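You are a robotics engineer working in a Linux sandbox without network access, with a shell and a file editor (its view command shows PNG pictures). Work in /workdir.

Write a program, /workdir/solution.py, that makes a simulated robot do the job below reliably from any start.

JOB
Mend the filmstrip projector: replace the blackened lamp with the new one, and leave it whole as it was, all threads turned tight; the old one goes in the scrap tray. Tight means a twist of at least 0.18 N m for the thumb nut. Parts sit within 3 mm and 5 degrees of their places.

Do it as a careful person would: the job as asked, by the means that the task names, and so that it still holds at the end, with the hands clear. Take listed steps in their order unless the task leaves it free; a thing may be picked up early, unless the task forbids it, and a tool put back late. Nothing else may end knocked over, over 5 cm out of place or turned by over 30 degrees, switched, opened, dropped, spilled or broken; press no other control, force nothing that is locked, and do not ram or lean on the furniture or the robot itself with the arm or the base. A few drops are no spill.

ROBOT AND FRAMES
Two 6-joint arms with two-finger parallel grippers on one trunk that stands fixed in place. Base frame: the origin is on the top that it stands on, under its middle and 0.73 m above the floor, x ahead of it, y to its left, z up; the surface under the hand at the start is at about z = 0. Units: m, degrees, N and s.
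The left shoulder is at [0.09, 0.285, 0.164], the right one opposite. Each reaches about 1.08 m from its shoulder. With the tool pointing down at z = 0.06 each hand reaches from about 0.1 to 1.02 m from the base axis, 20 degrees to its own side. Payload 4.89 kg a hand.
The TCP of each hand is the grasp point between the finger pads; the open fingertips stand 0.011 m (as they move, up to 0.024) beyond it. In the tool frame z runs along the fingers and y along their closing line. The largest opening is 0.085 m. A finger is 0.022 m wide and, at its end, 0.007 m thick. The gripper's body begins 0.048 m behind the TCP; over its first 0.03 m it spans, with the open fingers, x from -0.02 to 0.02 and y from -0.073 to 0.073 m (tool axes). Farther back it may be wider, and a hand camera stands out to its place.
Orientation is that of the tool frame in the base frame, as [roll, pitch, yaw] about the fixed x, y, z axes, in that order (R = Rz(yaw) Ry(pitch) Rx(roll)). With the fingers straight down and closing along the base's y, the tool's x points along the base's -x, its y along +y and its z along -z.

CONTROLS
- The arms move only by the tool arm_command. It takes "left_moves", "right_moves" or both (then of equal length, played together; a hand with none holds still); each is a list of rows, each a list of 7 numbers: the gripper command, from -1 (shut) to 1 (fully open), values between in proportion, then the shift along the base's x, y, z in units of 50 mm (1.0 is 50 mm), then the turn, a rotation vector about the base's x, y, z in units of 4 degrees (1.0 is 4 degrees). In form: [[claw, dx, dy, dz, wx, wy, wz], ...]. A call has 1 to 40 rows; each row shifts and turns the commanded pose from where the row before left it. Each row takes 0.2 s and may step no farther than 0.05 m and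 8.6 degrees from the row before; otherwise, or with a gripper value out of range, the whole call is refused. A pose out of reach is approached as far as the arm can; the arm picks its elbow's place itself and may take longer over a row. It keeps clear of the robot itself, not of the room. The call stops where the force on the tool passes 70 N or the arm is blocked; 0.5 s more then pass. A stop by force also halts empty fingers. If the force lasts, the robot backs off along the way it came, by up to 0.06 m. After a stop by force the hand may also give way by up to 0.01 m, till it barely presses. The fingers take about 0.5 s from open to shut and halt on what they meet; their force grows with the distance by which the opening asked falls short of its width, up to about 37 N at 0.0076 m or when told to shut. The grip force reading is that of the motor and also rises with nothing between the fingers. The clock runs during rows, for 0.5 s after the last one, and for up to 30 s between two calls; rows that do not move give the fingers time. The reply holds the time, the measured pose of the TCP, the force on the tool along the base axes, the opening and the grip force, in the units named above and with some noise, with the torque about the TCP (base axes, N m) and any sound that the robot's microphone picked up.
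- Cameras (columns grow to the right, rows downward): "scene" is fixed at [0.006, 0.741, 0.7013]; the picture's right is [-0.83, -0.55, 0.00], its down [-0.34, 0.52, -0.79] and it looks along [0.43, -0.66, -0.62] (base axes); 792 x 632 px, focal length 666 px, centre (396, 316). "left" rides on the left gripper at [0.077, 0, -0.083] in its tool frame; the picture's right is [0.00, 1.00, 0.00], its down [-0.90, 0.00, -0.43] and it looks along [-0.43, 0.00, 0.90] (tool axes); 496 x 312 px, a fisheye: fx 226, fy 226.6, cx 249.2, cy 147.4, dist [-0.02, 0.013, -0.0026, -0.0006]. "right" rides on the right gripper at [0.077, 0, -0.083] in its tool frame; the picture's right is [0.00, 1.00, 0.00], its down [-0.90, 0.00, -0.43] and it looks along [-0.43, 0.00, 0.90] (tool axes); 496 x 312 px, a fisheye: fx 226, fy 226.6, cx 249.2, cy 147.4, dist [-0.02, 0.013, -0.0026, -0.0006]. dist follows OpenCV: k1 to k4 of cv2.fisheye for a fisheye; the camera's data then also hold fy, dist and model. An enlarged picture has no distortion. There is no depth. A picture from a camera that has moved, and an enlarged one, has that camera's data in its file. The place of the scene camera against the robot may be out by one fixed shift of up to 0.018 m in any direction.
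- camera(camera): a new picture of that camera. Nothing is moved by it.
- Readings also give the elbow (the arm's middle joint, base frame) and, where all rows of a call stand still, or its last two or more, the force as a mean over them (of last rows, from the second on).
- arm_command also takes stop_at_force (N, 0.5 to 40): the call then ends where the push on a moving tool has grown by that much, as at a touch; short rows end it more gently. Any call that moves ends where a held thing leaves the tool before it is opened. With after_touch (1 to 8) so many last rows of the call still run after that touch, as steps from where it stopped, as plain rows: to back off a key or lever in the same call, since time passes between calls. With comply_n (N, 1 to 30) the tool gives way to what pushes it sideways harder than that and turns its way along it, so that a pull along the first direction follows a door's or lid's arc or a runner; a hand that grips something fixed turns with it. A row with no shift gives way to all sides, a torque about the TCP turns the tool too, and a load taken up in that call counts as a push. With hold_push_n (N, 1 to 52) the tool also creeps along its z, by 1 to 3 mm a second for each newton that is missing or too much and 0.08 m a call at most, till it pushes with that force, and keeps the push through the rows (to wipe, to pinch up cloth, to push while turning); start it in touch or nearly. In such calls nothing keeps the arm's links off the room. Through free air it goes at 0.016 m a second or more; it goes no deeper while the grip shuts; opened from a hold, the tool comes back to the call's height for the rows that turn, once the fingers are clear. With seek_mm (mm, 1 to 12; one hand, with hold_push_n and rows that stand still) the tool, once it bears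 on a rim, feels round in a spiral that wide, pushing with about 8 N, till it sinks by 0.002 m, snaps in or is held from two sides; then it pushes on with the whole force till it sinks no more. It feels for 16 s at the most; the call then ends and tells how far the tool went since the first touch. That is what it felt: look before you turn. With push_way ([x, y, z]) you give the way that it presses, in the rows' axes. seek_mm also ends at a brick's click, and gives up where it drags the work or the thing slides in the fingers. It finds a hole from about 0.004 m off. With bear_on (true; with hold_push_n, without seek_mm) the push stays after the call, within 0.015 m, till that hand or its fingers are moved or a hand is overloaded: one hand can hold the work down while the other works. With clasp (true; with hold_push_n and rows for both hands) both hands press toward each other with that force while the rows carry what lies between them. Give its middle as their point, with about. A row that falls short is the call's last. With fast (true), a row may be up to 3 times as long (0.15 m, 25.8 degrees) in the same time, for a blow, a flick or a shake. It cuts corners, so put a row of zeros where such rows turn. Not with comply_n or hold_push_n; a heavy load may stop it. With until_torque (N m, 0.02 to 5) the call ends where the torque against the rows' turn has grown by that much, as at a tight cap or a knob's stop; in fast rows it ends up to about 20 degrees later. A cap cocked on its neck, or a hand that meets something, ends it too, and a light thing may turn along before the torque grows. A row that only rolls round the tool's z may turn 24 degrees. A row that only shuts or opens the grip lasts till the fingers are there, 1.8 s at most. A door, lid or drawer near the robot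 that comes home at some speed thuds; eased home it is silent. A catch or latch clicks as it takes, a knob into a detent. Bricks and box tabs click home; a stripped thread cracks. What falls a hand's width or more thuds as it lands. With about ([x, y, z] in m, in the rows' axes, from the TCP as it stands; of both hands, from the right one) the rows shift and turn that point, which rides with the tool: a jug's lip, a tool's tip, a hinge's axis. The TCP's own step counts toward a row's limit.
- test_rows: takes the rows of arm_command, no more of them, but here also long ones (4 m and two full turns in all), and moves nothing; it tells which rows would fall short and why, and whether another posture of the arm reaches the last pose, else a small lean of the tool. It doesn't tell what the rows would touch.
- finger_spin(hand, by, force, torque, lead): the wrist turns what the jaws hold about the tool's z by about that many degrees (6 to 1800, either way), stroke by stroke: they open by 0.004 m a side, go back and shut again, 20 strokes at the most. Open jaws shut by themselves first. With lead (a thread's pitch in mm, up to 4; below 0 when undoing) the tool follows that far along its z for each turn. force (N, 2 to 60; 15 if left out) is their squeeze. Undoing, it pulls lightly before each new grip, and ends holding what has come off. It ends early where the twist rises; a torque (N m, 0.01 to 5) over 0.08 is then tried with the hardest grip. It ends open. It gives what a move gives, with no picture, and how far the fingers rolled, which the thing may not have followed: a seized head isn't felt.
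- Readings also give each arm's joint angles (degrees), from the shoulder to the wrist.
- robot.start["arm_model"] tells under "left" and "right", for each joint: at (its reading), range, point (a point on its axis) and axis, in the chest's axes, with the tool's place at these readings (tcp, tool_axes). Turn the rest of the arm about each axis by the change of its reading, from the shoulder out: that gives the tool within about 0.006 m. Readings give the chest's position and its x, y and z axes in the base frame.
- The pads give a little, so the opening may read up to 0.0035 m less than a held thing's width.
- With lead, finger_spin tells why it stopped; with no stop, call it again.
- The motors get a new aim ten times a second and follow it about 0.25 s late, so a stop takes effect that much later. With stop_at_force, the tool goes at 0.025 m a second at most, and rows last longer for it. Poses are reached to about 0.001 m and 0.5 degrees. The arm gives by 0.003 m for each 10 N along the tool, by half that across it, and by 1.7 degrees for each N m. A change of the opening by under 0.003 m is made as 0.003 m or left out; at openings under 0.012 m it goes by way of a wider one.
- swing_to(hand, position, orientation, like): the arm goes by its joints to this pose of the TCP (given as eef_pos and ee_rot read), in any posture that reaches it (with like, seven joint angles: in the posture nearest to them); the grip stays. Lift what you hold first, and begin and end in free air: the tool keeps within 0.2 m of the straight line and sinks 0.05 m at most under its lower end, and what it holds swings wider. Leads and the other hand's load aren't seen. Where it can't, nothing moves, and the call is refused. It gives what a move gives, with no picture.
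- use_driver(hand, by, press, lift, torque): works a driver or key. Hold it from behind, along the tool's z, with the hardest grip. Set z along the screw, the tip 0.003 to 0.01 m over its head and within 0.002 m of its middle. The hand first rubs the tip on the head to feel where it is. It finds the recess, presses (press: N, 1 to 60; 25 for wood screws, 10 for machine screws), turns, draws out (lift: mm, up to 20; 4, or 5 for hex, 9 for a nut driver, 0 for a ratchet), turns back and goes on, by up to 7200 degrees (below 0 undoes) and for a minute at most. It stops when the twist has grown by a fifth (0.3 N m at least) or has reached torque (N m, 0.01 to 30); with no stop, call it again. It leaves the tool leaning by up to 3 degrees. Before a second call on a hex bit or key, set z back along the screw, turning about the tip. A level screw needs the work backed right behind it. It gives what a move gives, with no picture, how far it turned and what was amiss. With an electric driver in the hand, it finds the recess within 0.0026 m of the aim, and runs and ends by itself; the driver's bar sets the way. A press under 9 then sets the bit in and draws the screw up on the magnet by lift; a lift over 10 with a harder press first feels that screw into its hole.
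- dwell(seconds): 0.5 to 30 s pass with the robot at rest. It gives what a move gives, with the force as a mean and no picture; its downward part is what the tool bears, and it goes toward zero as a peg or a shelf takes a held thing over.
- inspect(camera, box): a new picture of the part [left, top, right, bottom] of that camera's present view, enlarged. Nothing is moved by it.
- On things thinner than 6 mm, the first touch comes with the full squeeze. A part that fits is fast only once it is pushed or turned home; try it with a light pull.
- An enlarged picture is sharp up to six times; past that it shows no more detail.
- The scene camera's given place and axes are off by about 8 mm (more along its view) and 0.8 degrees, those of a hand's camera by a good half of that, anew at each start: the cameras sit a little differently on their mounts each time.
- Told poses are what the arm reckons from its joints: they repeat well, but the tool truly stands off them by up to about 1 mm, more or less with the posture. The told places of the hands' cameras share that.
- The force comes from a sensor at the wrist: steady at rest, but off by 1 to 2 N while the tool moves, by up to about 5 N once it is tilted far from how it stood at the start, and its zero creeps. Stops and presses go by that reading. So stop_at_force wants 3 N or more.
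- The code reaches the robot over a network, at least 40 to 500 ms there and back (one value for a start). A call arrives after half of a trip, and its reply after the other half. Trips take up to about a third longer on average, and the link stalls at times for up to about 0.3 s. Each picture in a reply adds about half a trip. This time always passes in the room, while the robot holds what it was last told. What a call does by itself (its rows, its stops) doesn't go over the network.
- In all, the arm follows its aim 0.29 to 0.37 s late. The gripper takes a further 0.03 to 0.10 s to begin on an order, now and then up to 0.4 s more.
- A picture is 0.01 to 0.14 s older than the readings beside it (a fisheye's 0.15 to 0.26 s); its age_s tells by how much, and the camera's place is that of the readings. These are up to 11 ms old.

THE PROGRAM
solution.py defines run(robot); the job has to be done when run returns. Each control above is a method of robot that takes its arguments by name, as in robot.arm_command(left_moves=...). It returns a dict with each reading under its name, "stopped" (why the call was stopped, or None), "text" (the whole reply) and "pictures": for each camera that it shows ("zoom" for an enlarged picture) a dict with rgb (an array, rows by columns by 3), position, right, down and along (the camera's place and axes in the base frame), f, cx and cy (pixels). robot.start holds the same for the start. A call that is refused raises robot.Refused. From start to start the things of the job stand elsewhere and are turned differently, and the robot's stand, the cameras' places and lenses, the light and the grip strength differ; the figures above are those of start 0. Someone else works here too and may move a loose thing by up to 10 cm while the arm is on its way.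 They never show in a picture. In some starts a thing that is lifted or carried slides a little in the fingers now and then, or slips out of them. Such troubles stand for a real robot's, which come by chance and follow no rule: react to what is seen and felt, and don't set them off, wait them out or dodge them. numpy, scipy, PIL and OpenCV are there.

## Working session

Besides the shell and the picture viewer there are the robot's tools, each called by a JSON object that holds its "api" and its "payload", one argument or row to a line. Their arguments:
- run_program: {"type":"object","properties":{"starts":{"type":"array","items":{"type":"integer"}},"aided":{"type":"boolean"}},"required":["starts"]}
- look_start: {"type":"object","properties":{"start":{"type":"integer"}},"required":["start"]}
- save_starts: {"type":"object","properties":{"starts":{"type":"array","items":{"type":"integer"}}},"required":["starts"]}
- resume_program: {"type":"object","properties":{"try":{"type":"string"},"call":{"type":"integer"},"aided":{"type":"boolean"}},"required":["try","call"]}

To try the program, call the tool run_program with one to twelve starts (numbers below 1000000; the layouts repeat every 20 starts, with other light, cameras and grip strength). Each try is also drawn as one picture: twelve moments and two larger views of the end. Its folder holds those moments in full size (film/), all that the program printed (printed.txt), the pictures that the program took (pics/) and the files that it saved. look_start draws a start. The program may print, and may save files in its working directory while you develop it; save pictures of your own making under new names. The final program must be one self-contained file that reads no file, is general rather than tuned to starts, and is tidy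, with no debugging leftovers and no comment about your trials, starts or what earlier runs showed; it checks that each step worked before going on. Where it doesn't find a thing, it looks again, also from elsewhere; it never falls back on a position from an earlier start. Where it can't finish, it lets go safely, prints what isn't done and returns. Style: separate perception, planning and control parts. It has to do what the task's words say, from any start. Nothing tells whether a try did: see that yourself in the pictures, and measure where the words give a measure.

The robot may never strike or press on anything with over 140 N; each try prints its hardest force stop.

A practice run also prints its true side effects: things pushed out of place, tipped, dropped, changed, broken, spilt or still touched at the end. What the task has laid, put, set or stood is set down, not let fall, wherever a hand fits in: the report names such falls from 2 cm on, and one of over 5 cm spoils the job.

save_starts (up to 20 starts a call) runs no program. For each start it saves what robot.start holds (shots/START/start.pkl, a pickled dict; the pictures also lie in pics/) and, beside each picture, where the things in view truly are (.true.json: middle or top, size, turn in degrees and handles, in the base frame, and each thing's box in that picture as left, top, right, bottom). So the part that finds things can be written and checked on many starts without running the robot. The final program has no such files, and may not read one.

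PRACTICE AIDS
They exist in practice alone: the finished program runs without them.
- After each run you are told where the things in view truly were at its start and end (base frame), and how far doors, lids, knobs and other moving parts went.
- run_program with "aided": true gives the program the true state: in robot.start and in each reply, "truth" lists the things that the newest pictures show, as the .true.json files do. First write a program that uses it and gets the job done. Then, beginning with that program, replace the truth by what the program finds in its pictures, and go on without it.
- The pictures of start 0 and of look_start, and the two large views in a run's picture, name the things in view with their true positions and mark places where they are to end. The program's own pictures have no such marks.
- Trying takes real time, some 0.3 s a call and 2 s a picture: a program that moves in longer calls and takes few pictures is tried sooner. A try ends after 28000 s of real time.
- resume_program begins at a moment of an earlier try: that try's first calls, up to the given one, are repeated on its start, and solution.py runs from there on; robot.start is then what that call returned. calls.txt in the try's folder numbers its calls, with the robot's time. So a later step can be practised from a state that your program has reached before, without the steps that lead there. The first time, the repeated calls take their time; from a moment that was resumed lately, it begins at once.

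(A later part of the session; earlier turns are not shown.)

```bash
cd /workdir && cat src/c_perception.py
```

```text
# ==================================================================================================
# Perception
# ==================================================================================================

CONTRAST = np.array([[0.58, 0.58, 0.58], [2.1, -2.1, 0], [1.2, 1.2, -2.4]], np.float32)
MAP_CELL = 0.004
MAP = grid(np.arange(0.04, 0.70, MAP_CELL), np.arange(-0.56, 0.60, MAP_CELL))


def camera_pose(picture):
    pose = shift(*picture["position"])
    axes = np.array([picture["right"], picture["down"], picture["along"]]).T
    pose[:3, :3] = Rotation.from_matrix(axes).as_matrix()
    return pose


def project(lens, camera, points):
    local = carry(inv(camera), points)
    flat = local[..., :2] / np.maximum(local[..., 2:], 1e-4)
    if "dist" in lens:
        angle = np.arctan(norm(flat, axis=-1, keepdims=True))
        flat = unit(flat) * angle * np.polyval([*lens["dist"][::-1], 1], angle ** 2)
    return flat * (lens["f"], lens.get("fy", lens["f"])) + (lens["cx"], lens["cy"])


def nudge(values):
    """The pose for a shift in millimetres and a rotation vector."""
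    return shift(*np.asarray(values[:3]) / 1000) @ turn(*values[3:6])


def sample(image, pixels, outside=0.0):
    count = pixels.size // 2
    rows = np.resize(pixels.astype(np.float32), (count // 512 + 1, 512, 2))
    found = cv2.remap(image, rows, None, cv2.INTER_LINEAR, borderMode=cv2.BORDER_CONSTANT, borderValue=outside)
    return found.reshape(-1, *image.shape[2:])[:count].reshape(pixels.shape[:-1] + image.shape[2:])


class View:
    """A picture, the pose of its camera, and by name the bodies that were known when it was taken."""

    def __init__(self, picture, correction, table_colour, bodies):
        self.lens = picture
        self.camera = camera_pose(picture) @ correction
        self.eye = place(self.camera)
        self.bodies = bodies
        rgb = cv2.GaussianBlur(picture["rgb"].astype(np.float32), (0, 0), 1.0)
        self.size = np.array(rgb.shape[1::-1])
        contrast = rgb @ CONTRAST.T
        self.dx = cv2.Sobel(contrast, cv2.CV_32F, 1, 0) / 8
        self.dy = cv2.Sobel(contrast, cv2.CV_32F, 0, 1) / 8
        self.grain = 1.0 + 1.5 * np.median(np.sqrt((self.dx ** 2 + self.dy ** 2).sum(-1)))
        red, green, blue = np.moveaxis(np.log(rgb + 6), -1, 0)
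        self.colour = np.stack([red - green, blue - green, (red + green + blue) / 3], -1)
        if table_colour is None:
            seen = sample(self.colour, self.project(MAP[5:100, 65:250]), (np.nan,) * 3)
            table_colour = np.nanmedian(seen, axis=(0, 1))
        self.table_colour = table_colour

    def without(self, *names):
        view = copy(self)
        view.bodies = {name: body for name, body in self.bodies.items() if name not in names}
        return view

    def project(self, points):
        return project(self.lens, self.camera, points)

    def pixel_size(self, point):
        return norm(point - self.eye) / self.lens["f"]

    def mask(self, bodies, margin=2):
        """The pixels that the bodies cover."""
        mask = np.zeros(self.size[::-1], np.uint8)
        for body in bodies:
            for solid in body.shape.solids:
                points = carry(body.pose, solid.points)
                points = points[(points - self.eye) @ self.camera[:3, 2] > 0.02]
                if len(points) > 2:
                    cv2.fillConvexPoly(mask, cv2.convexHull(self.project(points).astype(np.int32)), 1)
        return cv2.dilate(mask, np.ones((2 * margin + 1,) * 2, np.uint8)) > 0

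    def tint(self, name):
        image = np.float32(TINTS[name.removeprefix("not ")](*np.moveaxis(self.colour - self.table_colour, -1, 0)))
        return 1 - image if name.startswith("not ") else image

    def shows(self, points, bodies=()):
        """Which points lie in the picture with no body before them."""
        pixels = self.project(points)
        seen = np.all((pixels > 5) & (pixels < self.size - 6), -1)
        if "dist" in self.lens:
            seen &= norm(pixels - self.size / 2, axis=-1) < 0.46 * self.size[0]
        ways, lengths = unit(self.eye - points), norm(self.eye - points, axis=-1)
        for body in (*bodies, *self.bodies.values()):
            reach = np.maximum(np.sum((body.middle - points) * ways, -1, keepdims=True), 0)
            rays = np.flatnonzero(seen & (norm(points + reach * ways - body.middle, axis=-1) < body.shape.radius))
            gone = np.full(len(rays), 0.0006)
            while len(rays):
                gap = body.distance(points[rays] + gone[:, None] * ways[rays], opaque=True)
                seen[rays[gap < -0.0002]] = False
                gone += np.maximum(gap, 0.0003 + 0.15 * np.minimum(gone, 0.015))
                going = seen[rays] & (gone < np.minimum(reach[rays, 0] + body.shape.radius, lengths[rays]))
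                rays, gone = rays[going], gone[going]
        return seen

    def outline(self, body, spacing=4):
        """The body's visible edge points in its own frame, and the edges' normals in the picture."""
        local = body.shape.outline(carry(inv(body.pose), self.eye))
        world = moved(body.pose, local)
        pixels = self.project(world[:, :3])
        along = unit(self.project(world[:, :3] + 1e-4 * world[:, 3:]) - pixels)
        seen = np.flatnonzero(self.shows(world[:, :3], [body]))
        _, first = np.unique(pixels[seen] // spacing, axis=0, return_index=True)
        keep = seen[first]
        return local[keep, :3], along[keep, ::-1] * (1, -1)

    def edges_at(self, pixels, normals):
        """The contrast along the normals, and how clearly it is an edge that runs that way (0 to 1)."""
        dx, dy = sample(self.dx, pixels), sample(self.dy, pixels)
        nx, ny = normals[..., :1], normals[..., 1:]
        across, along = norm(dx * nx + dy * ny, axis=-1), norm(dy * nx - dx * ny, axis=-1)
        return across, np.maximum(across ** 2 - 3 * along ** 2, 0) / (across ** 2 + self.grain ** 2)

    def edge_offsets(self, pixels, normals, reach):
        """How far the nearest clear edge lies along each normal, and how clear it is."""
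        steps = np.arange(-reach - 1, reach + 1.1, 0.5)
        contrast, clarity = self.edges_at(pixels[:, None] + steps[:, None] * normals[:, None], normals[:, None])
        before, here, after = contrast[:, :-2], contrast[:, 1:-1], contrast[:, 2:]
        clarity = clarity[:, 1:-1] * ((here >= before) & (here > after))
        best = np.arange(len(pixels)), np.argmax(clarity * here ** 0.3 * np.exp(-(steps[1:-1] / reach) ** 2), 1)
        bend = np.minimum(before - 2 * here + after, -1e-6)[best]
        return steps[1:-1][best[1]] + np.clip(0.25 * (before - after)[best] / bend, -0.3, 0.3), clarity[best]


class Colours:
    """How well a thing of one kind would account for the colours in a view (0 to 1)."""

    def __init__(self, view, kind):
        self.view, self.kind = view, kind
        hidden = view.mask(body for name, body in view.bodies.items() if name not in SUPPORTS)
        self.maps = [cv2.GaussianBlur(np.where(hidden, np.float32(0.5), view.tint(tint)), (0, 0), 1.0)
                     for tint, _ in kind.patches]

    def score(self, pose, shifts=np.zeros((1, 3))):
        shares = [sample(image, self.view.project(carry(pose, points) + shifts[:, None]), 0.5).mean(-1)
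                  for image, (_, points) in zip(self.maps, self.kind.patches)]
        if self.kind.pinches:
            end_on = unit(self.view.eye - place(pose) - shifts) @ pose[:3, 2] > 0.7  # its top then hides the rest
            shares = [np.where(end_on, shares[0], share) for share in shares]
            around = carry(pose, self.kind.shape.middle) + rings(self.kind.shape.radius + 0.006, 0, count=16)
            shares.append(1 - sample(self.maps[0], self.view.project(around + shifts[:, None]), 0.5).mean(-1))
        return np.prod(shares, 0) ** (1 / len(shares))

    def search(self, resting, centre, radius, count=3):
        """The best poses on the level of `centre` and within `radius` of it."""
        size = self.kind.shape.radius
        step = np.clip(size / 12, 0.0025, 0.007)
        span = np.arange(-radius, radius, step)
        spots = grid(span, span).reshape(-1, 3)
        spots = spots[norm(spots, axis=1) < radius] + centre
        anchors = carry(resting, self.kind.patches[0][1])
        slack = round(norm(anchors[:, :2], axis=1).min() / self.view.pixel_size(centre))
        wanted = cv2.dilate(np.float32(self.maps[0] > 0.7), np.ones((2 * slack + 1,) * 2))
        spots = spots[sample(wanted, self.view.project(spots + (0, 0, anchors[:, 2].mean()))) > 0.5]
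        if not len(spots):
            return []
        period = self.kind.period if abs(resting[2, 2]) > 0.99 else 360
        twist = np.degrees(2 * step / size) * (period > 0)
        yaws = np.arange(0, period, twist) if period else [0]
        scores = np.array([self.score(turn(z=yaw) @ resting, spots) for yaw in yaws])
        poses = []
        while len(poses) < count and scores.max() > 0.45:
            yaw, spot = np.unravel_index(scores.argmax(), scores.shape)
            poses.append(self.polish(shift(*spots[spot]) @ turn(z=yaws[yaw]) @ resting, step, twist))
            scores[:, norm(spots - spots[spot], axis=1) < min(size, 0.04)] = 0
        return poses

    def polish(self, pose, step, twist):
        for scale in (1, 0.5, 0.25):
            shifts = patch(-1, 1, -1, 1, 0, 5, 5) * step * scale
            pivot = shift(*carry(pose, self.kind.shape.middle))
            poses = [pivot @ turn(z=share * twist * scale) @ inv(pivot) @ pose for share in (0, -0.3, 0.3, -0.6, 0.6)]
            scores = np.array([self.score(trial, shifts) - 0.1 * norm(shifts, axis=1) for trial in poses])
            best = np.unravel_index(scores.argmax(), scores.shape)
            pose = shift(*shifts[best[1]]) @ poses[best[0]]
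        return pose


def slide(view, body, radius, axes):
    """The body's pose, shifted in the x-y plane of `axes` to where its outline meets most edges."""
    points, normals = view.outline(body, spacing=7)
    if len(points) < 8:
        return body.pose
    step = 2 * view.pixel_size(body.middle)
    span = step * np.arange(-(radius // step), radius // step + 1)
    shifts = grid(span, span).reshape(-1, 3) @ axes[:3, :3].T
    _, clarity = view.edges_at(view.project(carry(body.pose, points) + shifts[:, None]), normals)
    return shift(*shifts[np.argmax(clarity.mean(1) - 2 * norm(shifts, axis=1))]) @ body.pose


def fit_edges(views, body, spread, axes, reaches=(7, 4, 2.5, 2)):
    """The pose at which the body's outline lies on the edges in the views, and their support (0 to 1).

    `spread` tells how far it may lie from the given pose, in millimetres and degrees along `axes`.
    """
    pivot = shift(*body.middle - place(axes)) @ axes
    stiffness = np.asarray(spread, float) ** -2
    values = np.zeros(6)

    def pose_at(trial):
        return pivot @ nudge(trial) @ inv(pivot) @ body.pose

    def pixels_at(trial):
        pose = pose_at(trial)
        return [view.project(carry(pose, points)) for view, (points, _) in zip(views, outlines)]

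    for index, reach in enumerate(reaches):
        if index % 2 == 0:
            outlines = [view.outline(Body(body.shape, pose_at(values))) for view in views]
            if min(len(points) for points, _ in outlines) < 15:
                return body.pose, 0.0
            normals = np.vstack([normal for _, normal in outlines])
        for _ in range(2):
            pixels = pixels_at(values)
            offsets, clarity = np.hstack([view.edge_offsets(spots, normal, reach)
                                          for view, spots, (_, normal) in zip(views, pixels, outlines)])
            slopes = np.stack([np.sum((np.vstack(pixels_at(values + 0.01 * way)) - np.vstack(pixels)) * normals, 1)
                               for way in np.eye(6)], 1) / 0.01
            change = np.zeros(6)
            for width in np.array([1, 0.6, 0.4, 0.3, 0.3]) * reach:
                weights = 0.25 * clarity / (1 + ((offsets - slopes @ change) / width) ** 2) ** 2
                change = np.linalg.solve(slopes.T @ (weights[:, None] * slopes) + np.diag(stiffness),
                                         slopes.T @ (weights * offsets) - stiffness * values)
            values = values + change
    return pose_at(values), float(np.mean(clarity * np.exp(-((offsets - slopes @ change) / 1.5) ** 2)))


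def fit_on_table(views, body, spread):
    """Like `fit_edges`, but the body may not sink into the table."""
    pose, support = fit_edges(views, body, spread, np.eye(4))
    fitted = Body(body.shape, pose)
    depth, way = -fitted.points[:, 2].min(), views[-1].eye - fitted.middle
    if depth < 0.002:
        return pose, support
    return fit_edges(views, Body(body.shape, shift(*way * depth / way[2]) @ pose), Eye.FLAT, np.eye(4))


def solve_mount(views, poses):
    """The camera's error on its mount and the hood's pose, from the hood's pose as each view has it."""
    corners = patch(-0.05, 0.05, -0.028, 0.028, 0.104, 3, 3)
    level = shift(*place(poses[0])[:2], SEATS["hood"].pose[2, 3]) @ turn(z=heading(poses[0][:3, 0]))

    def hood(values):
        return level @ nudge([*values[6:9], 0, 0, values[9]])

    def misses(values):
        pixels = [(project(view.lens, view.camera @ nudge(values), carry(hood(values), corners))
                   - view.project(carry(pose, corners))).ravel() for view, pose in zip(views, poses)]
        return np.r_[np.concatenate(pixels), values[:3] / 3, values[3:6] / 0.3, values[8] / 0.4]

    result = least_squares(misses, np.zeros(10))
    return nudge(result.x), hood(result.x), float(np.sqrt(np.mean(result.fun ** 2)))


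class Table:
    """Which part of the table is bare, and what lies on it besides the things of the job."""

    def __init__(self):
        self.bare = np.zeros(MAP.shape[:2], bool)
        self.covered = np.zeros(MAP.shape[:2], bool)
        self.room = np.zeros(MAP.shape[:2])
        self.heaps = np.ones(MAP.shape[:2])

    def update(self, view):
        pixels = view.project(MAP)
        steep = unit(view.eye - MAP)[..., 2] > 0.6
        seen = steep & (sample(np.float32(view.mask(view.bodies.values(), margin=4)), pixels, 1.0) == 0)
        bare = sample(view.tint("table"), pixels) > 0.5
        self.bare[seen], self.covered[seen] = bare[seen], ~bare[seen]
        self.room = ndimage.distance_transform_edt(ndimage.binary_closing(self.bare)) * MAP_CELL
        heaps = ndimage.binary_opening(self.covered, np.ones((5, 5)))
        self.heaps = (ndimage.distance_transform_edt(~heaps) - ndimage.distance_transform_edt(heaps)) * MAP_CELL

    def distance(self, points):
        """How far points are from the unknown things, which are taken for steep heaps."""
        cells = ((points - MAP[0, 0]) / MAP_CELL)[:, :2].T
        aside = ndimage.map_coordinates(self.heaps, cells, order=1, mode="nearest")
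        return np.maximum(0.55 * points[:, 2] + 0.83 * aside, points[:, 2] - 0.09)


class Scene:
    """What is known of the things: their poses, which are on the projector and which is held."""

    def __init__(self):
        self.poses = {}
        self.mounted = set()
        self.held = None
        self.in_hand = None
        self.table = Table()

    def body(self, name):
        return Body(KINDS[name].shape, self.poses[name])

    def bodies(self, *without):
        return {name: self.body(name) for name in self.poses if name not in (self.held, *without)}

    def load(self, tool, in_hand=None):
        return Body(KINDS[self.held].shape, tool @ (self.in_hand if in_hand is None else in_hand))

    def let_go(self, tool):
        self.poses[self.held], self.held = tool @ self.in_hand, None

    def seat(self, name):
        return self.poses["projector"] @ SEATS[name].pose

    def record(self, name, pose):
        """Note a pose; of those that look the same, the one nearest to the last known."""
        before, period = self.poses.get(name), KINDS[name].period
        if before is not None and period:
            pose = max((pose @ turn(z=angle) for angle in range(0, 360, period)),
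                       key=lambda twin: twin[:3, 0] @ before[:3, 0])
        if name == "projector":
            for part in self.mounted:
                self.poses[part] = pose @ (SEATS[part].pose if before is None else inv(before) @ self.poses[part])
        self.poses[name] = pose


class Eye:
    """Finds and measures things with the hand's camera, from wherever the hand is."""

    FLAT = (10, 10, 0.3, 0.1, 0.1, 10)
    RAISED = (10, 10, 5, 0.3, 0.3, 10)
    LOOSE = (10, 10, 6, 10, 10, 10)
    THREADED = (3, 3, 4, 0.1, 0.1, 0.1)
    GUIDED = (0.5, 0.5, 4, 2, 2, 2)
    PINCHED = (6, 0.5, 6, 0.3, 5, 0.7)

    def __init__(self, arm, scene):
        self.arm, self.scene = arm, scene
        self.lens = arm.robot.start["pictures"][arm.side]
        self.mount = inv(arm.pose) @ camera_pose(self.lens)
        self.correction = np.eye(4)
        self.table_colour = None

    def view(self, point=None, half=None):
        """The whole picture, or an enlarged one that shows `half` to each side of a point."""
        if point is None:
            picture = self.arm.call("camera", camera=self.arm.side)["pictures"][self.arm.side]
        else:
            camera = self.arm.pose @ self.mount @ self.correction
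            size = np.array(self.lens["rgb"].shape[1::-1])
            reach = np.clip(self.lens["f"] * np.arctan(half / norm(point - place(camera))), 30, size.min() / 2)
            middle = np.clip(project(self.lens, camera, point), reach, size - reach)
            box = [int(edge) for edge in (*(middle - reach), *(middle + reach))]
            picture = self.arm.call("inspect", camera=self.arm.side, box=box)["pictures"]["zoom"]
        tool = camera_pose(picture) @ inv(self.mount)
        bodies = {"hand": hand(tool, self.arm.opening), **self.scene.bodies()}
        if self.scene.held:
            bodies[self.scene.held] = self.scene.load(tool)
        view = View(picture, self.correction, self.table_colour, bodies)
        self.table_colour = view.table_colour
        return view

    def close_view(self, name, margin=0.018):
        body = self.scene.load(self.arm.pose) if name == self.scene.held else self.scene.body(name)
        if name == "projector":
            return self.view(carry(body.pose, (0, -0.02, 0.1)), 0.085)
        return self.view(body.middle, body.shape.radius + margin)

    def measure(self, name, view, radius=0.010, spread=FLAT):
        """Refine the place and heading of a thing that is about where it was. Tells whether it is there."""
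        view = view.without(name)
        pose = slide(view, self.scene.body(name), radius, np.eye(4))
        pose, support = fit_edges([view], Body(KINDS[name].shape, pose), spread, np.eye(4))
        there = support > KINDS[name].support
        if there:
            self.scene.record(name, pose)
        return there

    def measure_load(self):
        """Refine the held part's pose in the hand. Tells whether it was seen there."""
        name = self.scene.held
        view = self.close_view(name).without(name)
        tool, load = view.bodies["hand"].pose, self.scene.load(view.bodies["hand"].pose)
        fits = []
        for pitch in (0, -8, 8, -16, 16):
            pivot = tool @ shift(z=0.015)
            pose = slide(view, Body(load.shape, pivot @ turn(y=pitch) @ inv(pivot) @ load.pose), 0.008, tool)
            fits.append(fit_edges([view], Body(load.shape, pose), self.PINCHED, tool))
            if fits[-1][1] > KINDS[name].support + 0.12:
                break
        pose, support = max(fits, key=lambda fit: fit[1])
        if support > KINDS[name].support:
            self.scene.in_hand = inv(tool) @ pose
        return support > KINDS[name].support

    def sightings(self, name, view, centre, radius, count):
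        """Poses that the colours speak for, the likeliest first."""
        kind = KINDS[name]
        colours = Colours(view, kind)
        poses = [pose for rest in kind.rests for pose in colours.search(kind.resting(rest), centre, radius, count)]
        return sorted(poses, key=lambda pose: -colours.score(pose)[0])

    def perches(self, body, view, height):
        """The places on the line of sight, up to that much higher, where something would bear the body."""
        def free(pose):
            return all(Body(body.shape, pose).gap(other) > -0.0025
                       for name, other in view.bodies.items() if name in SUPPORTS)

        way = (view.eye - body.middle) / (view.eye - body.middle)[2]
        poses = [shift(*rise * way) @ body.pose for rise in np.arange(0, height, 0.002)]
        clear = [free(pose) for pose in poses]
        return [Body(body.shape, pose) for index, pose in enumerate(poses)
                if clear[index] and (index == 0 or not clear[index - 1] and not free(shift(z=-0.005) @ pose))]

    def best_fit(self, name, views, bodies, spreads, riders=()):
        """Fit a thing from each of some rough poses. Returns the best pose, or None if none convinces.

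        A fit with a later one of the spreads has to be clearly better.
        """
        kind, fits = KINDS[name], []
        colours = Colours(views[-1], kind)
        for body in bodies:
            views[-1].bodies.update({part: Body(KINDS[part].shape, body.pose @ SEATS[part].pose) for part in riders})
            start = Body(body.shape, slide(views[-1], body, 0.006, np.eye(4)))
            for rank, spread in enumerate(spreads):
                pose, support = fit_on_table(views, start, spread)
                colour = colours.score(pose)[0]
                fits.append((0.9 ** rank * support * colour ** 0.5, support, colour, pose))
        _, support, colour, pose = max(fits, key=lambda fit: fit[0], default=(0, 0, 0, None))
        return pose if colour > 0.5 and colour * support > 0.7 * kind.support else None

    def guesses(self, name, view, body):
        """The ways in which a thing may lie about where the given body is."""
        kind, level = KINDS[name], max(body.points[:, 2].min(), 0)
        near = [Body(kind.shape, pose) for pose in self.sightings(name, view, np.r_[body.middle[:2], level], 0.03, 1)]
        return [perch for guess in near for perch in self.perches(guess, view, 0.016)] if kind.pinches else near

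    def find(self, name, wide, centre, radius, not_at=()):
        """Search a wide view for a thing, and make sure of it in an enlarged one."""
        kind, riders = KINDS[name], self.scene.mounted if name == "projector" else ()
        wide, tried = wide.without(name, *riders), []
        sightings = [Body(kind.shape, pose) for pose in self.sightings(name, wide, np.r_[centre[:2], 0], radius, 10)]
        if kind.pinches:  # the projector's own parts have the same colours, so what shows against it comes last
            sightings.sort(key=lambda seen: seen.gap(wide.bodies["projector"]) < -0.005)
        for seen in sightings:
            bodies = self.perches(seen, wide, 0.15) if kind.pinches else [seen]
            if not bodies or any(norm(seen.middle - middle) < 0.02 for middle in tried):
                continue
            tried.append(seen.middle)
            view = self.view(bodies[-1].middle, 1.3 * kind.shape.radius + 0.02).without(name, *riders)
            guesses = [guess for body in bodies for guess in self.guesses(name, view, body)]
            pose = self.best_fit(name, [view], guesses, [self.RAISED if kind.pinches or riders else self.FLAT], riders)
            if pose is not None and all(norm(carry(pose, kind.shape.middle) - spot) > 0.015 for spot in not_at):
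                self.scene.record(name, pose)
                return True
            if len(tried) == 6:
                break
        return False

    def make_out(self, name, views):
        """Tell from close views which way a part lies, and measure it. Tells whether it is there."""
        views, body = [view.without(name) for view in views], self.scene.body(name)
        pose = self.best_fit(name, views, [body, *self.guesses(name, views[-1], body)],
                             [self.RAISED, self.LOOSE])
        if pose is not None:
            self.scene.record(name, pose)
        return pose is not None

    def finds_seated(self, name, view):
        """Whether a part is on its seat or in its guide over it; if so, it counts as mounted."""
        kind, seat, view = KINDS[name], self.scene.seat(name), view.without(name)
        pose, support = max((fit_edges([view], Body(kind.shape, shift(z=rise) @ seat), self.GUIDED, np.eye(4))
                             for rise in np.arange(0, SEATS[name].entry, 0.003)), key=lambda fit: fit[1])
        seated = support > kind.support and Colours(view.without(*self.scene.mounted), kind).score(pose)[0] > 0.5
        if seated:
            self.scene.record(name, pose)
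            self.scene.mounted.add(name)
        return seated

    def missing(self, known=()):
        """The things, besides those known to be, that should be in sight but show neither colour nor outline."""
        names, wide = [], self.view()
        for name, body in self.scene.bodies(*self.scene.mounted, *known).items():
            view = wide.without(name, *(self.scene.mounted if name == "projector" else ()))
            tint, points = KINDS[name].patches[0]
            points = carry(body.pose, points)
            points = points[view.shows(points) & (unit(view.eye - points)[:, 2] > 0.5)]
            faded = len(points) > 10 and sample(view.tint(tint), view.project(points)).mean() < 0.3
            if faded and not self.measure(name, self.close_view(name)):
                names.append(name)
        return names
```

```bash
cd /workdir && cat src/d_planning.py src/e_control.py
```

```text
# ==================================================================================================
# Planning
# ==================================================================================================

# Where the parts are laid out round the projector, in its frame, so that none is carried over another.
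LAYOUT = {"new lamp": (-0.105, -0.205, 0), "first nut": (-0.115, -0.06, 0), "second nut": (-0.12, 0.02, 0),
          "hood": (0.055, 0.29, 0), "clamp bar": (0.03, 0.175, 0), "chimney": (0, 0.097, 0),
          "old lamp": (0.05, -0.20, 0)}


class Hemmed(Failure):
    """The hand can't get at a part."""

    def __init__(self, name):
        super().__init__(f"no grip on the {name} is free and within reach")
        self.name = name


def straight(start, end, step=0.03, other_way=False):
    """Poses from one to another along a line; `other_way` takes the long way round the tool's z."""
    lean = swing(start[:3, 2], end[:3, 2])
    roll = heading((inv(turned(start, turn(*lean))) @ end)[:3, 0])
    if other_way:
        roll -= np.copysign(360, roll)
    way = place(end) - place(start)
    count = int(np.ceil(max(norm(way) / step, np.hypot(norm(lean), roll) / 8, 1)))
    return [shift(*way * share) @ turned(start, turn(*lean * share)) @ turn(z=roll * share)
            for share in np.arange(1, count + 1) / count]


def pointing_down(point, yaw=0.0, pitch=0.0):
    return shift(*point) @ turn(z=yaw) @ DOWN @ turn(y=pitch)


def at_height(pose, height):
    return shift(z=height - pose[2, 3]) @ pose


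def backed_off(tool, distance=0.055):
    return tool @ shift(z=-distance)


class Chain:
    """The arm's joints, to keep a path within their ranges and the wrist clear of things."""

    def __init__(self, start, side):
        model, chest = start["arm_model"][side], np.array(start["chest position"])
        self.used = [index for index, axis in enumerate(model["axis"]) if norm(axis) > 0.5]
        self.points = np.array(model["point"])[self.used] + chest
        self.axes = unit(np.array(model["axis"])[self.used])
        self.rest = np.array(model["at"])[self.used]
        self.limits = np.array(model["range"])[self.used] + (4, -4)
        self.tool = shift(*(model["tcp"] + chest))
        self.tool[:3, :3] = Rotation.from_matrix(np.array(model["tool_axes"]).T).as_matrix()

    def forward(self, angles):
        motion, points, axes = np.eye(4), [], []
        for point, axis, angle in zip(self.points, self.axes, angles - self.rest):
            points.append(carry(motion, point))
            axes.append(motion[:3, :3] @ axis)
            motion = motion @ shift(*point) @ turn(*axis * angle) @ shift(*-point)
        return motion @ self.tool, np.array(points), np.array(axes)

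    def wrists(self, path, joints):
        """The wrist's joint centres along a path, or None where a joint would leave its range."""
        angles, centres = np.array(joints)[self.used], []
        for goal in path:
            for _ in range(12):
                tool, points, axes = self.forward(angles)
                error = np.r_[place(goal) - place(tool), np.radians(rotation_between(tool, goal))]
                if np.abs(error).max() < 1e-3:
                    break
                slopes = np.c_[np.cross(axes, place(tool) - points), axes].T
                change = np.linalg.solve(slopes.T @ slopes + 1e-6 * np.eye(6), slopes.T @ error)
                angles = angles + np.degrees(np.clip(change, -0.5, 0.5))
            if np.abs(error).max() > 1e-3 or np.any((angles < self.limits[:, 0]) | (angles > self.limits[:, 1])):
                return None
            centres += [points[3] - 0.02 * axes[3], points[4], points[5]]
        return np.array(centres)


@dataclass
class Grip:
    """How a part is to be taken: the pinch, the part's pose, and its pose in the tool frame."""
    pinch: Pinch
    part: np.ndarray
    in_hand: np.ndarray

    @property
    def tool(self):
        return self.part @ inv(self.in_hand)


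def grip_on(kind, pose, pinch, closing, lean=0, aside=0):
    """The grip that closes along a level direction, the tool leaning about it."""
    if not kind.period:
        across = np.cross(pose[:3, 2], (0, 0, 1)) if pinch.way else closing
        pose = pose @ turn(z=heading(pose[:3, :3].T @ across) - 90)
    if pinch.way:
        closing = pose[:3, :3] @ pinch.way * np.sign(pose[:3, :3] @ pinch.way @ closing)
    tool = pointing_down(carry(pose, (0, 0, pinch.height)), heading(closing) - 90)
    tool = turned(tool, turn(*swing(tool[:3, 1], closing))) @ shift(x=aside) @ turn(y=lean)
    sine, cosine = np.sin(np.radians(lean)), np.cos(np.radians(lean))
    ground = max(carry(pose, kind.shape.points)[:, 2].min(), 0)
    depth = min(pinch.depth, tool[2, 3] - ground - 0.001 - abs(closing[2]) * pinch.opening / 2)
    beyond = (depth - (PAD - 0.005 * abs(sine)) * abs(sine)) / cosine
    tool = tool @ shift(0.005 * sine, 0, beyond - fingertip(pinch.width))
    return Grip(pinch, pose, inv(tool) @ pose)


def grips(kind, pose):
    """Every grip on a part as it lies, the plainest first."""
    for pinch in kind.pinches:
        if pinch.way:
            lines = [pose[:3, :3] @ pinch.way]
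        elif abs(pose[2, 2]) < 0.9:
            lines = [unit(np.cross(pose[:3, 2], (0, 0, 1)))]
        else:
            lines = [turn(z=yaw)[:3, 1] for yaw in range(0, 180, 30)]
        closings = sorted((line * side for line in lines for side in (1, -1) if abs(line[2]) < 0.5),
                          key=lambda closing: -closing[1])
        for aside, lean, closing in itertools.product(pinch.asides, (0, 20, -20, 50, 58, -32), closings):
            grip = grip_on(kind, pose, pinch, closing, lean, aside)
            if hand(grip.tool, pinch.width + 0.004).gap(Body(kind.shape, pose)) > 0.001:
                yield grip


def set_down_poses(kind, in_hand, opening):
    """The turns in which a part so held can be let go of on the table, the most upright first.

    Each comes with the tool's pose for it. A part that is to topple may hang a little over the table.
    """
    for rest in sorted({(side * x, side * y) for x, y in kind.rests + kind.topples for side in (1, -1)}, key=norm):
        tool = kind.resting(rest) @ inv(in_hand)
        rise = max(0.0003 - lowest(tool, opening), 0)
        if tool[2, 2] < -0.45 and rise <= (0.012 if tuple(np.abs(rest)) in kind.topples else 0):
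            yield rest, shift(z=rise) @ tool


def tilt_after(kind, grip):
    """The least tilt at which a part can be let go of from a grip."""
    return next((norm(rest) for rest, _ in set_down_poses(kind, grip.in_hand, grip.pinch.width)), np.inf)


def lowest(tool, opening):
    return min(hand(tool, opening).points[:, 2].min(), Body(CAMERA, tool).points[:, 2].min() - 0.004)


def alike(tool, other):
    return norm(place(tool) - place(other)) < 0.03 and norm(rotation_between(tool, other)) < 45


def thinned(spots, apart):
    kept = []
    for spot in spots:
        if all(norm(spot - other) > apart for other in kept):
            kept.append(spot)
            yield spot


class Planner:
    """Chooses grips, places and paths that are within reach and clear of the things."""

    MARGIN = 0.018
    WRIST = 0.065

    def __init__(self, arm, scene):
        self.arm, self.scene = arm, scene
        self.chain = Chain(arm.robot.start, arm.side)

    def clearance(self, tool, opening, without=(), loaded=False):
        movers = [hand(tool, opening), Body(CAMERA, tool)] + ([self.scene.load(tool)] if loaded else [])
        gaps = [mover.gap(body) for mover in movers for body in self.scene.bodies(*without).values()]
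        return min(*gaps, *(self.scene.table.distance(mover.points).min() for mover in movers))

    def passable(self, tool, opening):
        loaded = self.scene.held is not None
        height = min(lowest(tool, opening), self.scene.load(tool).points[:, 2].min() if loaded else 1)
        return height > 0.3 or height > self.MARGIN and self.clearance(tool, opening, (), loaded) > self.MARGIN

    def reachable(self, path):
        wrists = self.chain.wrists(path, self.arm.joints)
        if wrists is None:
            return False
        gaps = [wrists[:, 2], *(body.distance(wrists) for body in self.scene.bodies().values())]
        return np.min(gaps) > self.WRIST and self.arm.reaches(path)

    def route(self, goal, opening, then=None):
        """A path up, across and down to the goal, or None. From there `then` can be reached and left again."""
        start, last = self.arm.pose, []
        if then is not None:
            last = [shift(z=rise) @ then for rise in (0, -0.008, 0.03, 0.07, 0)]
            last += [shift(z=rise) @ backed_off(then, 0.07) for rise in (0, 0.07, 0.15)]
        for other_way in (False, True):
            if self.chain.wrists(straight(start, goal, 0.1, other_way)[::-3][::-1] + last, self.arm.joints) is None:
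                continue
            for levels in self.levels(goal):
                path = self.arch(goal, opening, other_way, levels)
                if self.reachable(path + last):
                    return path
        return None

    def levels(self, goal):
        """The heights at which the way across may begin and end. A load is carried low if it can be."""
        here = self.arm.pose[2, 3]
        low, high = sorted((here, goal[2, 3]))
        levels = [(max(high - lower, here), high) for lower in (0, 0.08, 0.16)]
        return dict.fromkeys([(low, low)] + levels if self.scene.held else levels)

    def climb(self, track, opening):
        """The heights along a track for a hand that rises where it has to, and never sinks."""
        heights = [0.0]
        for tool in track:
            heights.append(heights[-1])
            while not self.passable(at_height(tool, max(heights[-1], tool[2, 3])), opening):
                heights[-1] = max(heights[-1], tool[2, 3]) + 0.006
        return np.maximum(heights[1:], [tool[2, 3] for tool in track])

    def arch(self, goal, opening, other_way, levels):
        """The path that goes across between the two levels, and over what is in its way."""
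        step = 0.015 if self.scene.held else 0.03
        first, last = at_height(self.arm.pose, levels[0]), at_height(goal, levels[1])
        track = [first, *straight(first, last, step, other_way)]
        heights = np.minimum(self.climb(track, opening), self.climb(track[::-1], opening)[::-1])
        corners = [self.arm.pose, *map(at_height, track, ndimage.maximum_filter1d(heights, 3)), goal]
        return [tool for start, end in zip(corners, corners[1:]) for tool in straight(start, end, 1.2 * step)]

    def first_route(self, goals):
        for goal in goals:
            path = self.passable(goal, self.arm.opening) and self.route(goal, self.arm.opening)
            if path:
                return path
        raise Failure("no way leads there")

    def lookouts(self, point, unlike=()):
        """Poses from which the hand's camera sees a point from near by, but not as the given views do."""
        for height, aside, yaw in itertools.product((0.11, 0.16, 0.22), (0, 0.07, -0.07), (0, 90, -90, 180)):
            tool = pointing_down(point + (0, 0, height), yaw) @ shift(y=aside)
            if all(norm((carry(tool, CAMERA.middle) - view.eye)[:2]) > 0.055 for view in unlike):
                yield tool

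    def room(self, name, grip):
        """How far the open hand stays from other things on its way to a grip."""
        without = ("projector", *self.scene.mounted) if name in self.scene.mounted else (name,)
        return min(self.clearance(backed_off(grip.tool, back), grip.pinch.opening, without) for back in (0, 0.025, 0.055))

    def approach(self, grip):
        return self.route(backed_off(grip.tool), grip.pinch.opening, then=grip.tool)

    def grip(self, name, tried):
        """A grip on a part and the path to its approach.

        Grips unlike the tool poses already tried come first, and of those the ones that let it be stood up.
        """
        ranked = []
        for order, grip in enumerate(self.options(name)):
            after = tilt_after(KINDS[name], grip)
            room = self.room(name, grip) if after <= 180 and lowest(grip.tool, grip.pinch.width) > 0 else 0
            if room > 0.001:
                ranked.append((sum(alike(grip.tool, tool) for tool in tried), after, room < 0.004, order, grip))
        for *_, grip in sorted(ranked):
            path = self.approach(grip)
            if path:
                return grip, path
        raise Hemmed(name)

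    def leads_on(self, name, pose):
        """Whether a part laid down so could be taken again in a way that brings it nearer to standing."""
        kind = KINDS[name]
        return any(tilt_after(kind, grip) < tilt(pose) - 45 and self.room(name, grip) > 0.015 and self.approach(grip)
                   for grip in grips(kind, pose))

    def options(self, name):
        """The grips on a part; on the projector they come from above, across the line of the posts."""
        kind, pose, across = KINDS[name], self.scene.poses[name], self.scene.poses["projector"][:3, 1]
        if name not in self.scene.mounted:
            return list(grips(kind, pose))
        return [grip_on(kind, pose, kind.pinches[0], closing)
                for closing in sorted((across, -across), key=lambda closing: -closing[1])]

    def renewed(self, name, grip):
        """The same grip for a part whose pose has been measured again."""
        return min((option for option in self.options(name) if option.pinch is grip.pinch),
                   key=lambda option: norm(rotation_between(option.tool, grip.tool))
                   + 1000 * norm(place(option.in_hand) - place(grip.in_hand)))

    def spots(self, name):
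        """Bare places for the held part, other than where it lay: first those near its place in the layout.

        They keep off the robot's mast and the other arm, and are neither too near this arm nor too far from it.
        """
        shape = KINDS[name].shape
        size = shape.radius if tilt(self.scene.load(self.arm.pose).pose) > 45 else norm(shape.points[:, :2], axis=1).max()
        spots = MAP[::2, ::2][self.scene.table.room[::2, ::2] > size + 0.012]
        spots = spots[norm((spots - self.scene.body(name).middle)[:, :2], axis=1) > 0.04]
        for other, body in self.scene.bodies(*self.scene.mounted).items():
            spots = spots[body.distance(spots + (0, 0, 0.01)) > size + (0.03 if KINDS[other].pinches else 0.022)]
        own, other, mast = (norm((spots - self.chain.points[0] * scale)[:, :2], axis=1) for scale in (1, (1, -1, 1), 0))
        strain = np.max([np.zeros(len(spots)), 0.31 - own, own - 0.63, 0.38 - other, 0.21 - mast], axis=0)
        order = np.argsort(norm(spots - carry(self.scene.poses["projector"], LAYOUT[name]), axis=1) + 5 * strain)
        return list(itertools.islice(thinned(spots[order][strain[order] < 0.05], 0.04), 30))

    def placings(self, pinch, level, spots, leans):
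        """The tool's pose `level`, taken to the spots and turned so that there is room round the hand."""
        level = turn(z=heading(self.arm.pose[:3, 1]) - heading(level[:3, 1])) @ level
        for lean, spot, yaw in itertools.product(leans, spots, (0, -45, 45, -90, 90, -135, 135, 180)):
            tool = shift(*spot) @ turn(y=-lean) @ turn(z=yaw) @ level
            if min(self.clearance(pose, pinch.opening) for pose in (tool, backed_off(tool))) > 0.012:
                yield tool

    def set_down(self, name, pinch, spots, leans):
        """A pose for the held part at one of the spots, and the hand's path to over it."""
        in_hand = self.scene.in_hand
        for rest, level in set_down_poses(KINDS[name], in_hand, pinch.width):
            for tool in itertools.islice(self.placings(pinch, level, spots, leans), 120):
                if norm(rest) == 0 or tuple(np.abs(rest)) in KINDS[name].topples or self.leads_on(name, tool @ in_hand):
                    path = self.route(shift(z=0.025) @ tool, pinch.width, then=tool)
                    if path:
                        return tool @ in_hand, path
        raise Failure(f"there is no free place for the {name}")
# ==================================================================================================
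# Control
# ==================================================================================================

class Dropped(Failure):
    """The held part has left the fingers."""


class Arm:
    """One arm of the robot. Every move checks that it got there and still holds what it held."""

    ROW_SHIFT, ROW_TURN, ROWS = 0.05, 4.0, 40
    GIVE = np.array([0.00015, 0.00015, 0.0003])  # metres for each newton, with the tool pointing down

    def __init__(self, robot, side):
        self.robot, self.side = robot, side
        self.readings = dict(robot.start)
        self.claw = 1.0
        self.held_width = None
        self.idle_force = self.force
        self.sounds = ""

    def reading(self, name):
        return self.readings[f"{self.side}_{name}"]

    @property
    def pose(self):
        pose = shift(*self.reading("eef_pos"))
        pose[:3, :3] = Rotation.from_euler("xyz", self.reading("ee_rot"), degrees=True).as_matrix()
        return pose

    @property
    def joints(self):
        return self.reading("joint angles")

    @property
    def opening(self):
        return self.reading("grip_width")

    @property
    def force(self):
        return np.array(self.reading("contact_force"))

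    def call(self, control, **arguments):
        try:
            reply = getattr(self.robot, control)(**arguments)
        except self.robot.Refused as refusal:
            raise Failure(f"{control} was refused: {refusal}") from None
        self.readings.update(reply)
        self.sounds += " ".join(text for text in reply["text"].splitlines() if text.startswith("heard"))
        return reply

    def rows(self, path):
        return [[self.claw, *map(float, (place(end) - place(start)) / self.ROW_SHIFT),
                 *map(float, rotation_between(start, end) / self.ROW_TURN)]
                for start, end in zip([self.pose, *path], path)]

    def still(self, count):
        return [[self.claw, 0, 0, 0, 0, 0, 0]] * count

    def command(self, rows, **options):
        """Play rows. Returns why they were stopped, or None."""
        for first in range(0, len(rows), self.ROWS):
            reply = self.call("arm_command", **{f"{self.side}_moves": rows[first:first + self.ROWS]}, **options)
            if self.held_width is not None and self.opening < 0.5 * self.held_width:
                self.held_width = None
                raise Dropped("the part slipped out of the fingers")
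            if "out of reach" in reply["text"]:
                raise Failure("the arm fell short of its goal")
            if reply["stopped"]:
                return reply["stopped"]
        return None

    def reaches(self, path):
        """Whether the arm can follow a path; of a long one, the end is tested in full and the rest at intervals."""
        poses = path[:-10][::len(path) // (self.ROWS - 10) + 1] + path[-10:]
        return "every row is in reach" in self.call("test_rows", **{f"{self.side}_moves": self.rows(poses)})["text"]

    def follow(self, path):
        """Go along a path through free air and come to rest."""
        goal = path[-1]
        stopped = self.command(self.rows(path) + self.still(2))
        if not stopped and norm(place(self.pose) - place(goal)) > 0.002 and norm(self.force) < 8:
            stopped = self.command(self.rows(straight(self.pose, goal)) + self.still(2))
        if stopped or norm(place(self.pose) - place(goal)) > 0.006:
            raise Failure(f"the hand did not get to its goal ({stopped or 'it hangs on something'})")
        self.idle_force = self.force

    def move(self, goal, step=0.02):
        self.follow(straight(self.pose, goal, step))

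    def feel(self, goal, force=5.0):
        """Go slowly toward a goal. Tells whether a touch stopped the hand."""
        return self.command(self.rows(straight(self.pose, goal, 0.004)), stop_at_force=force) is not None

    def ease(self, offset):
        """Shift the hand's aim a little, whether or not the hand can follow."""
        self.command(self.rows([shift(*offset) @ self.pose]) + self.still(2))

    def press(self, force, **options):
        """Push straight down, then take the load off."""
        self.command(self.still(10), hold_push_n=force, push_way=[0, 0, -1], **options)
        for _ in range(3):
            if norm(self.force) > 5:
                self.ease(self.GIVE * self.force)

    def pull(self, limit):
        """Draw up little by little. Tells whether what is held came free; if not, the hand goes back."""
        start = self.pose[2, 3]
        for _ in range(25):
            self.ease((0, 0, 0.0015))
            risen, pull = self.pose[2, 3] - start, (self.idle_force - self.force)[2]
            if risen > 0.003 and pull < 3:
                return True
            if pull > limit or risen > 0.015:
                break
        self.ease((0, 0, -risen - self.GIVE[2] * pull))
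        return False

    def open(self, width):
        self.claw, self.held_width = float(np.clip(2 * width / FULL_OPENING - 1, -1, 1)), None
        self.command(self.still(2))

    def close(self, width):
        """Shut the fingers. Tells whether they hold something about that wide."""
        self.claw = -1.0
        self.command(self.still(2))
        if abs(self.opening - width) < 0.0035:
            self.held_width = width
        return self.held_width is not None

    def spin(self, angle, **options):
        """Turn a nut stroke by stroke. Returns why the fingers stopped."""
        self.held_width = None
        reply = self.call("finger_spin", hand=self.side, by=angle, force=30, lead=np.copysign(1.0, angle), **options)
        self.claw = -1.0 if self.reading("finger_force") > 10 else 2 * self.opening / FULL_OPENING - 1
        return reply["stopped"] or ""
```

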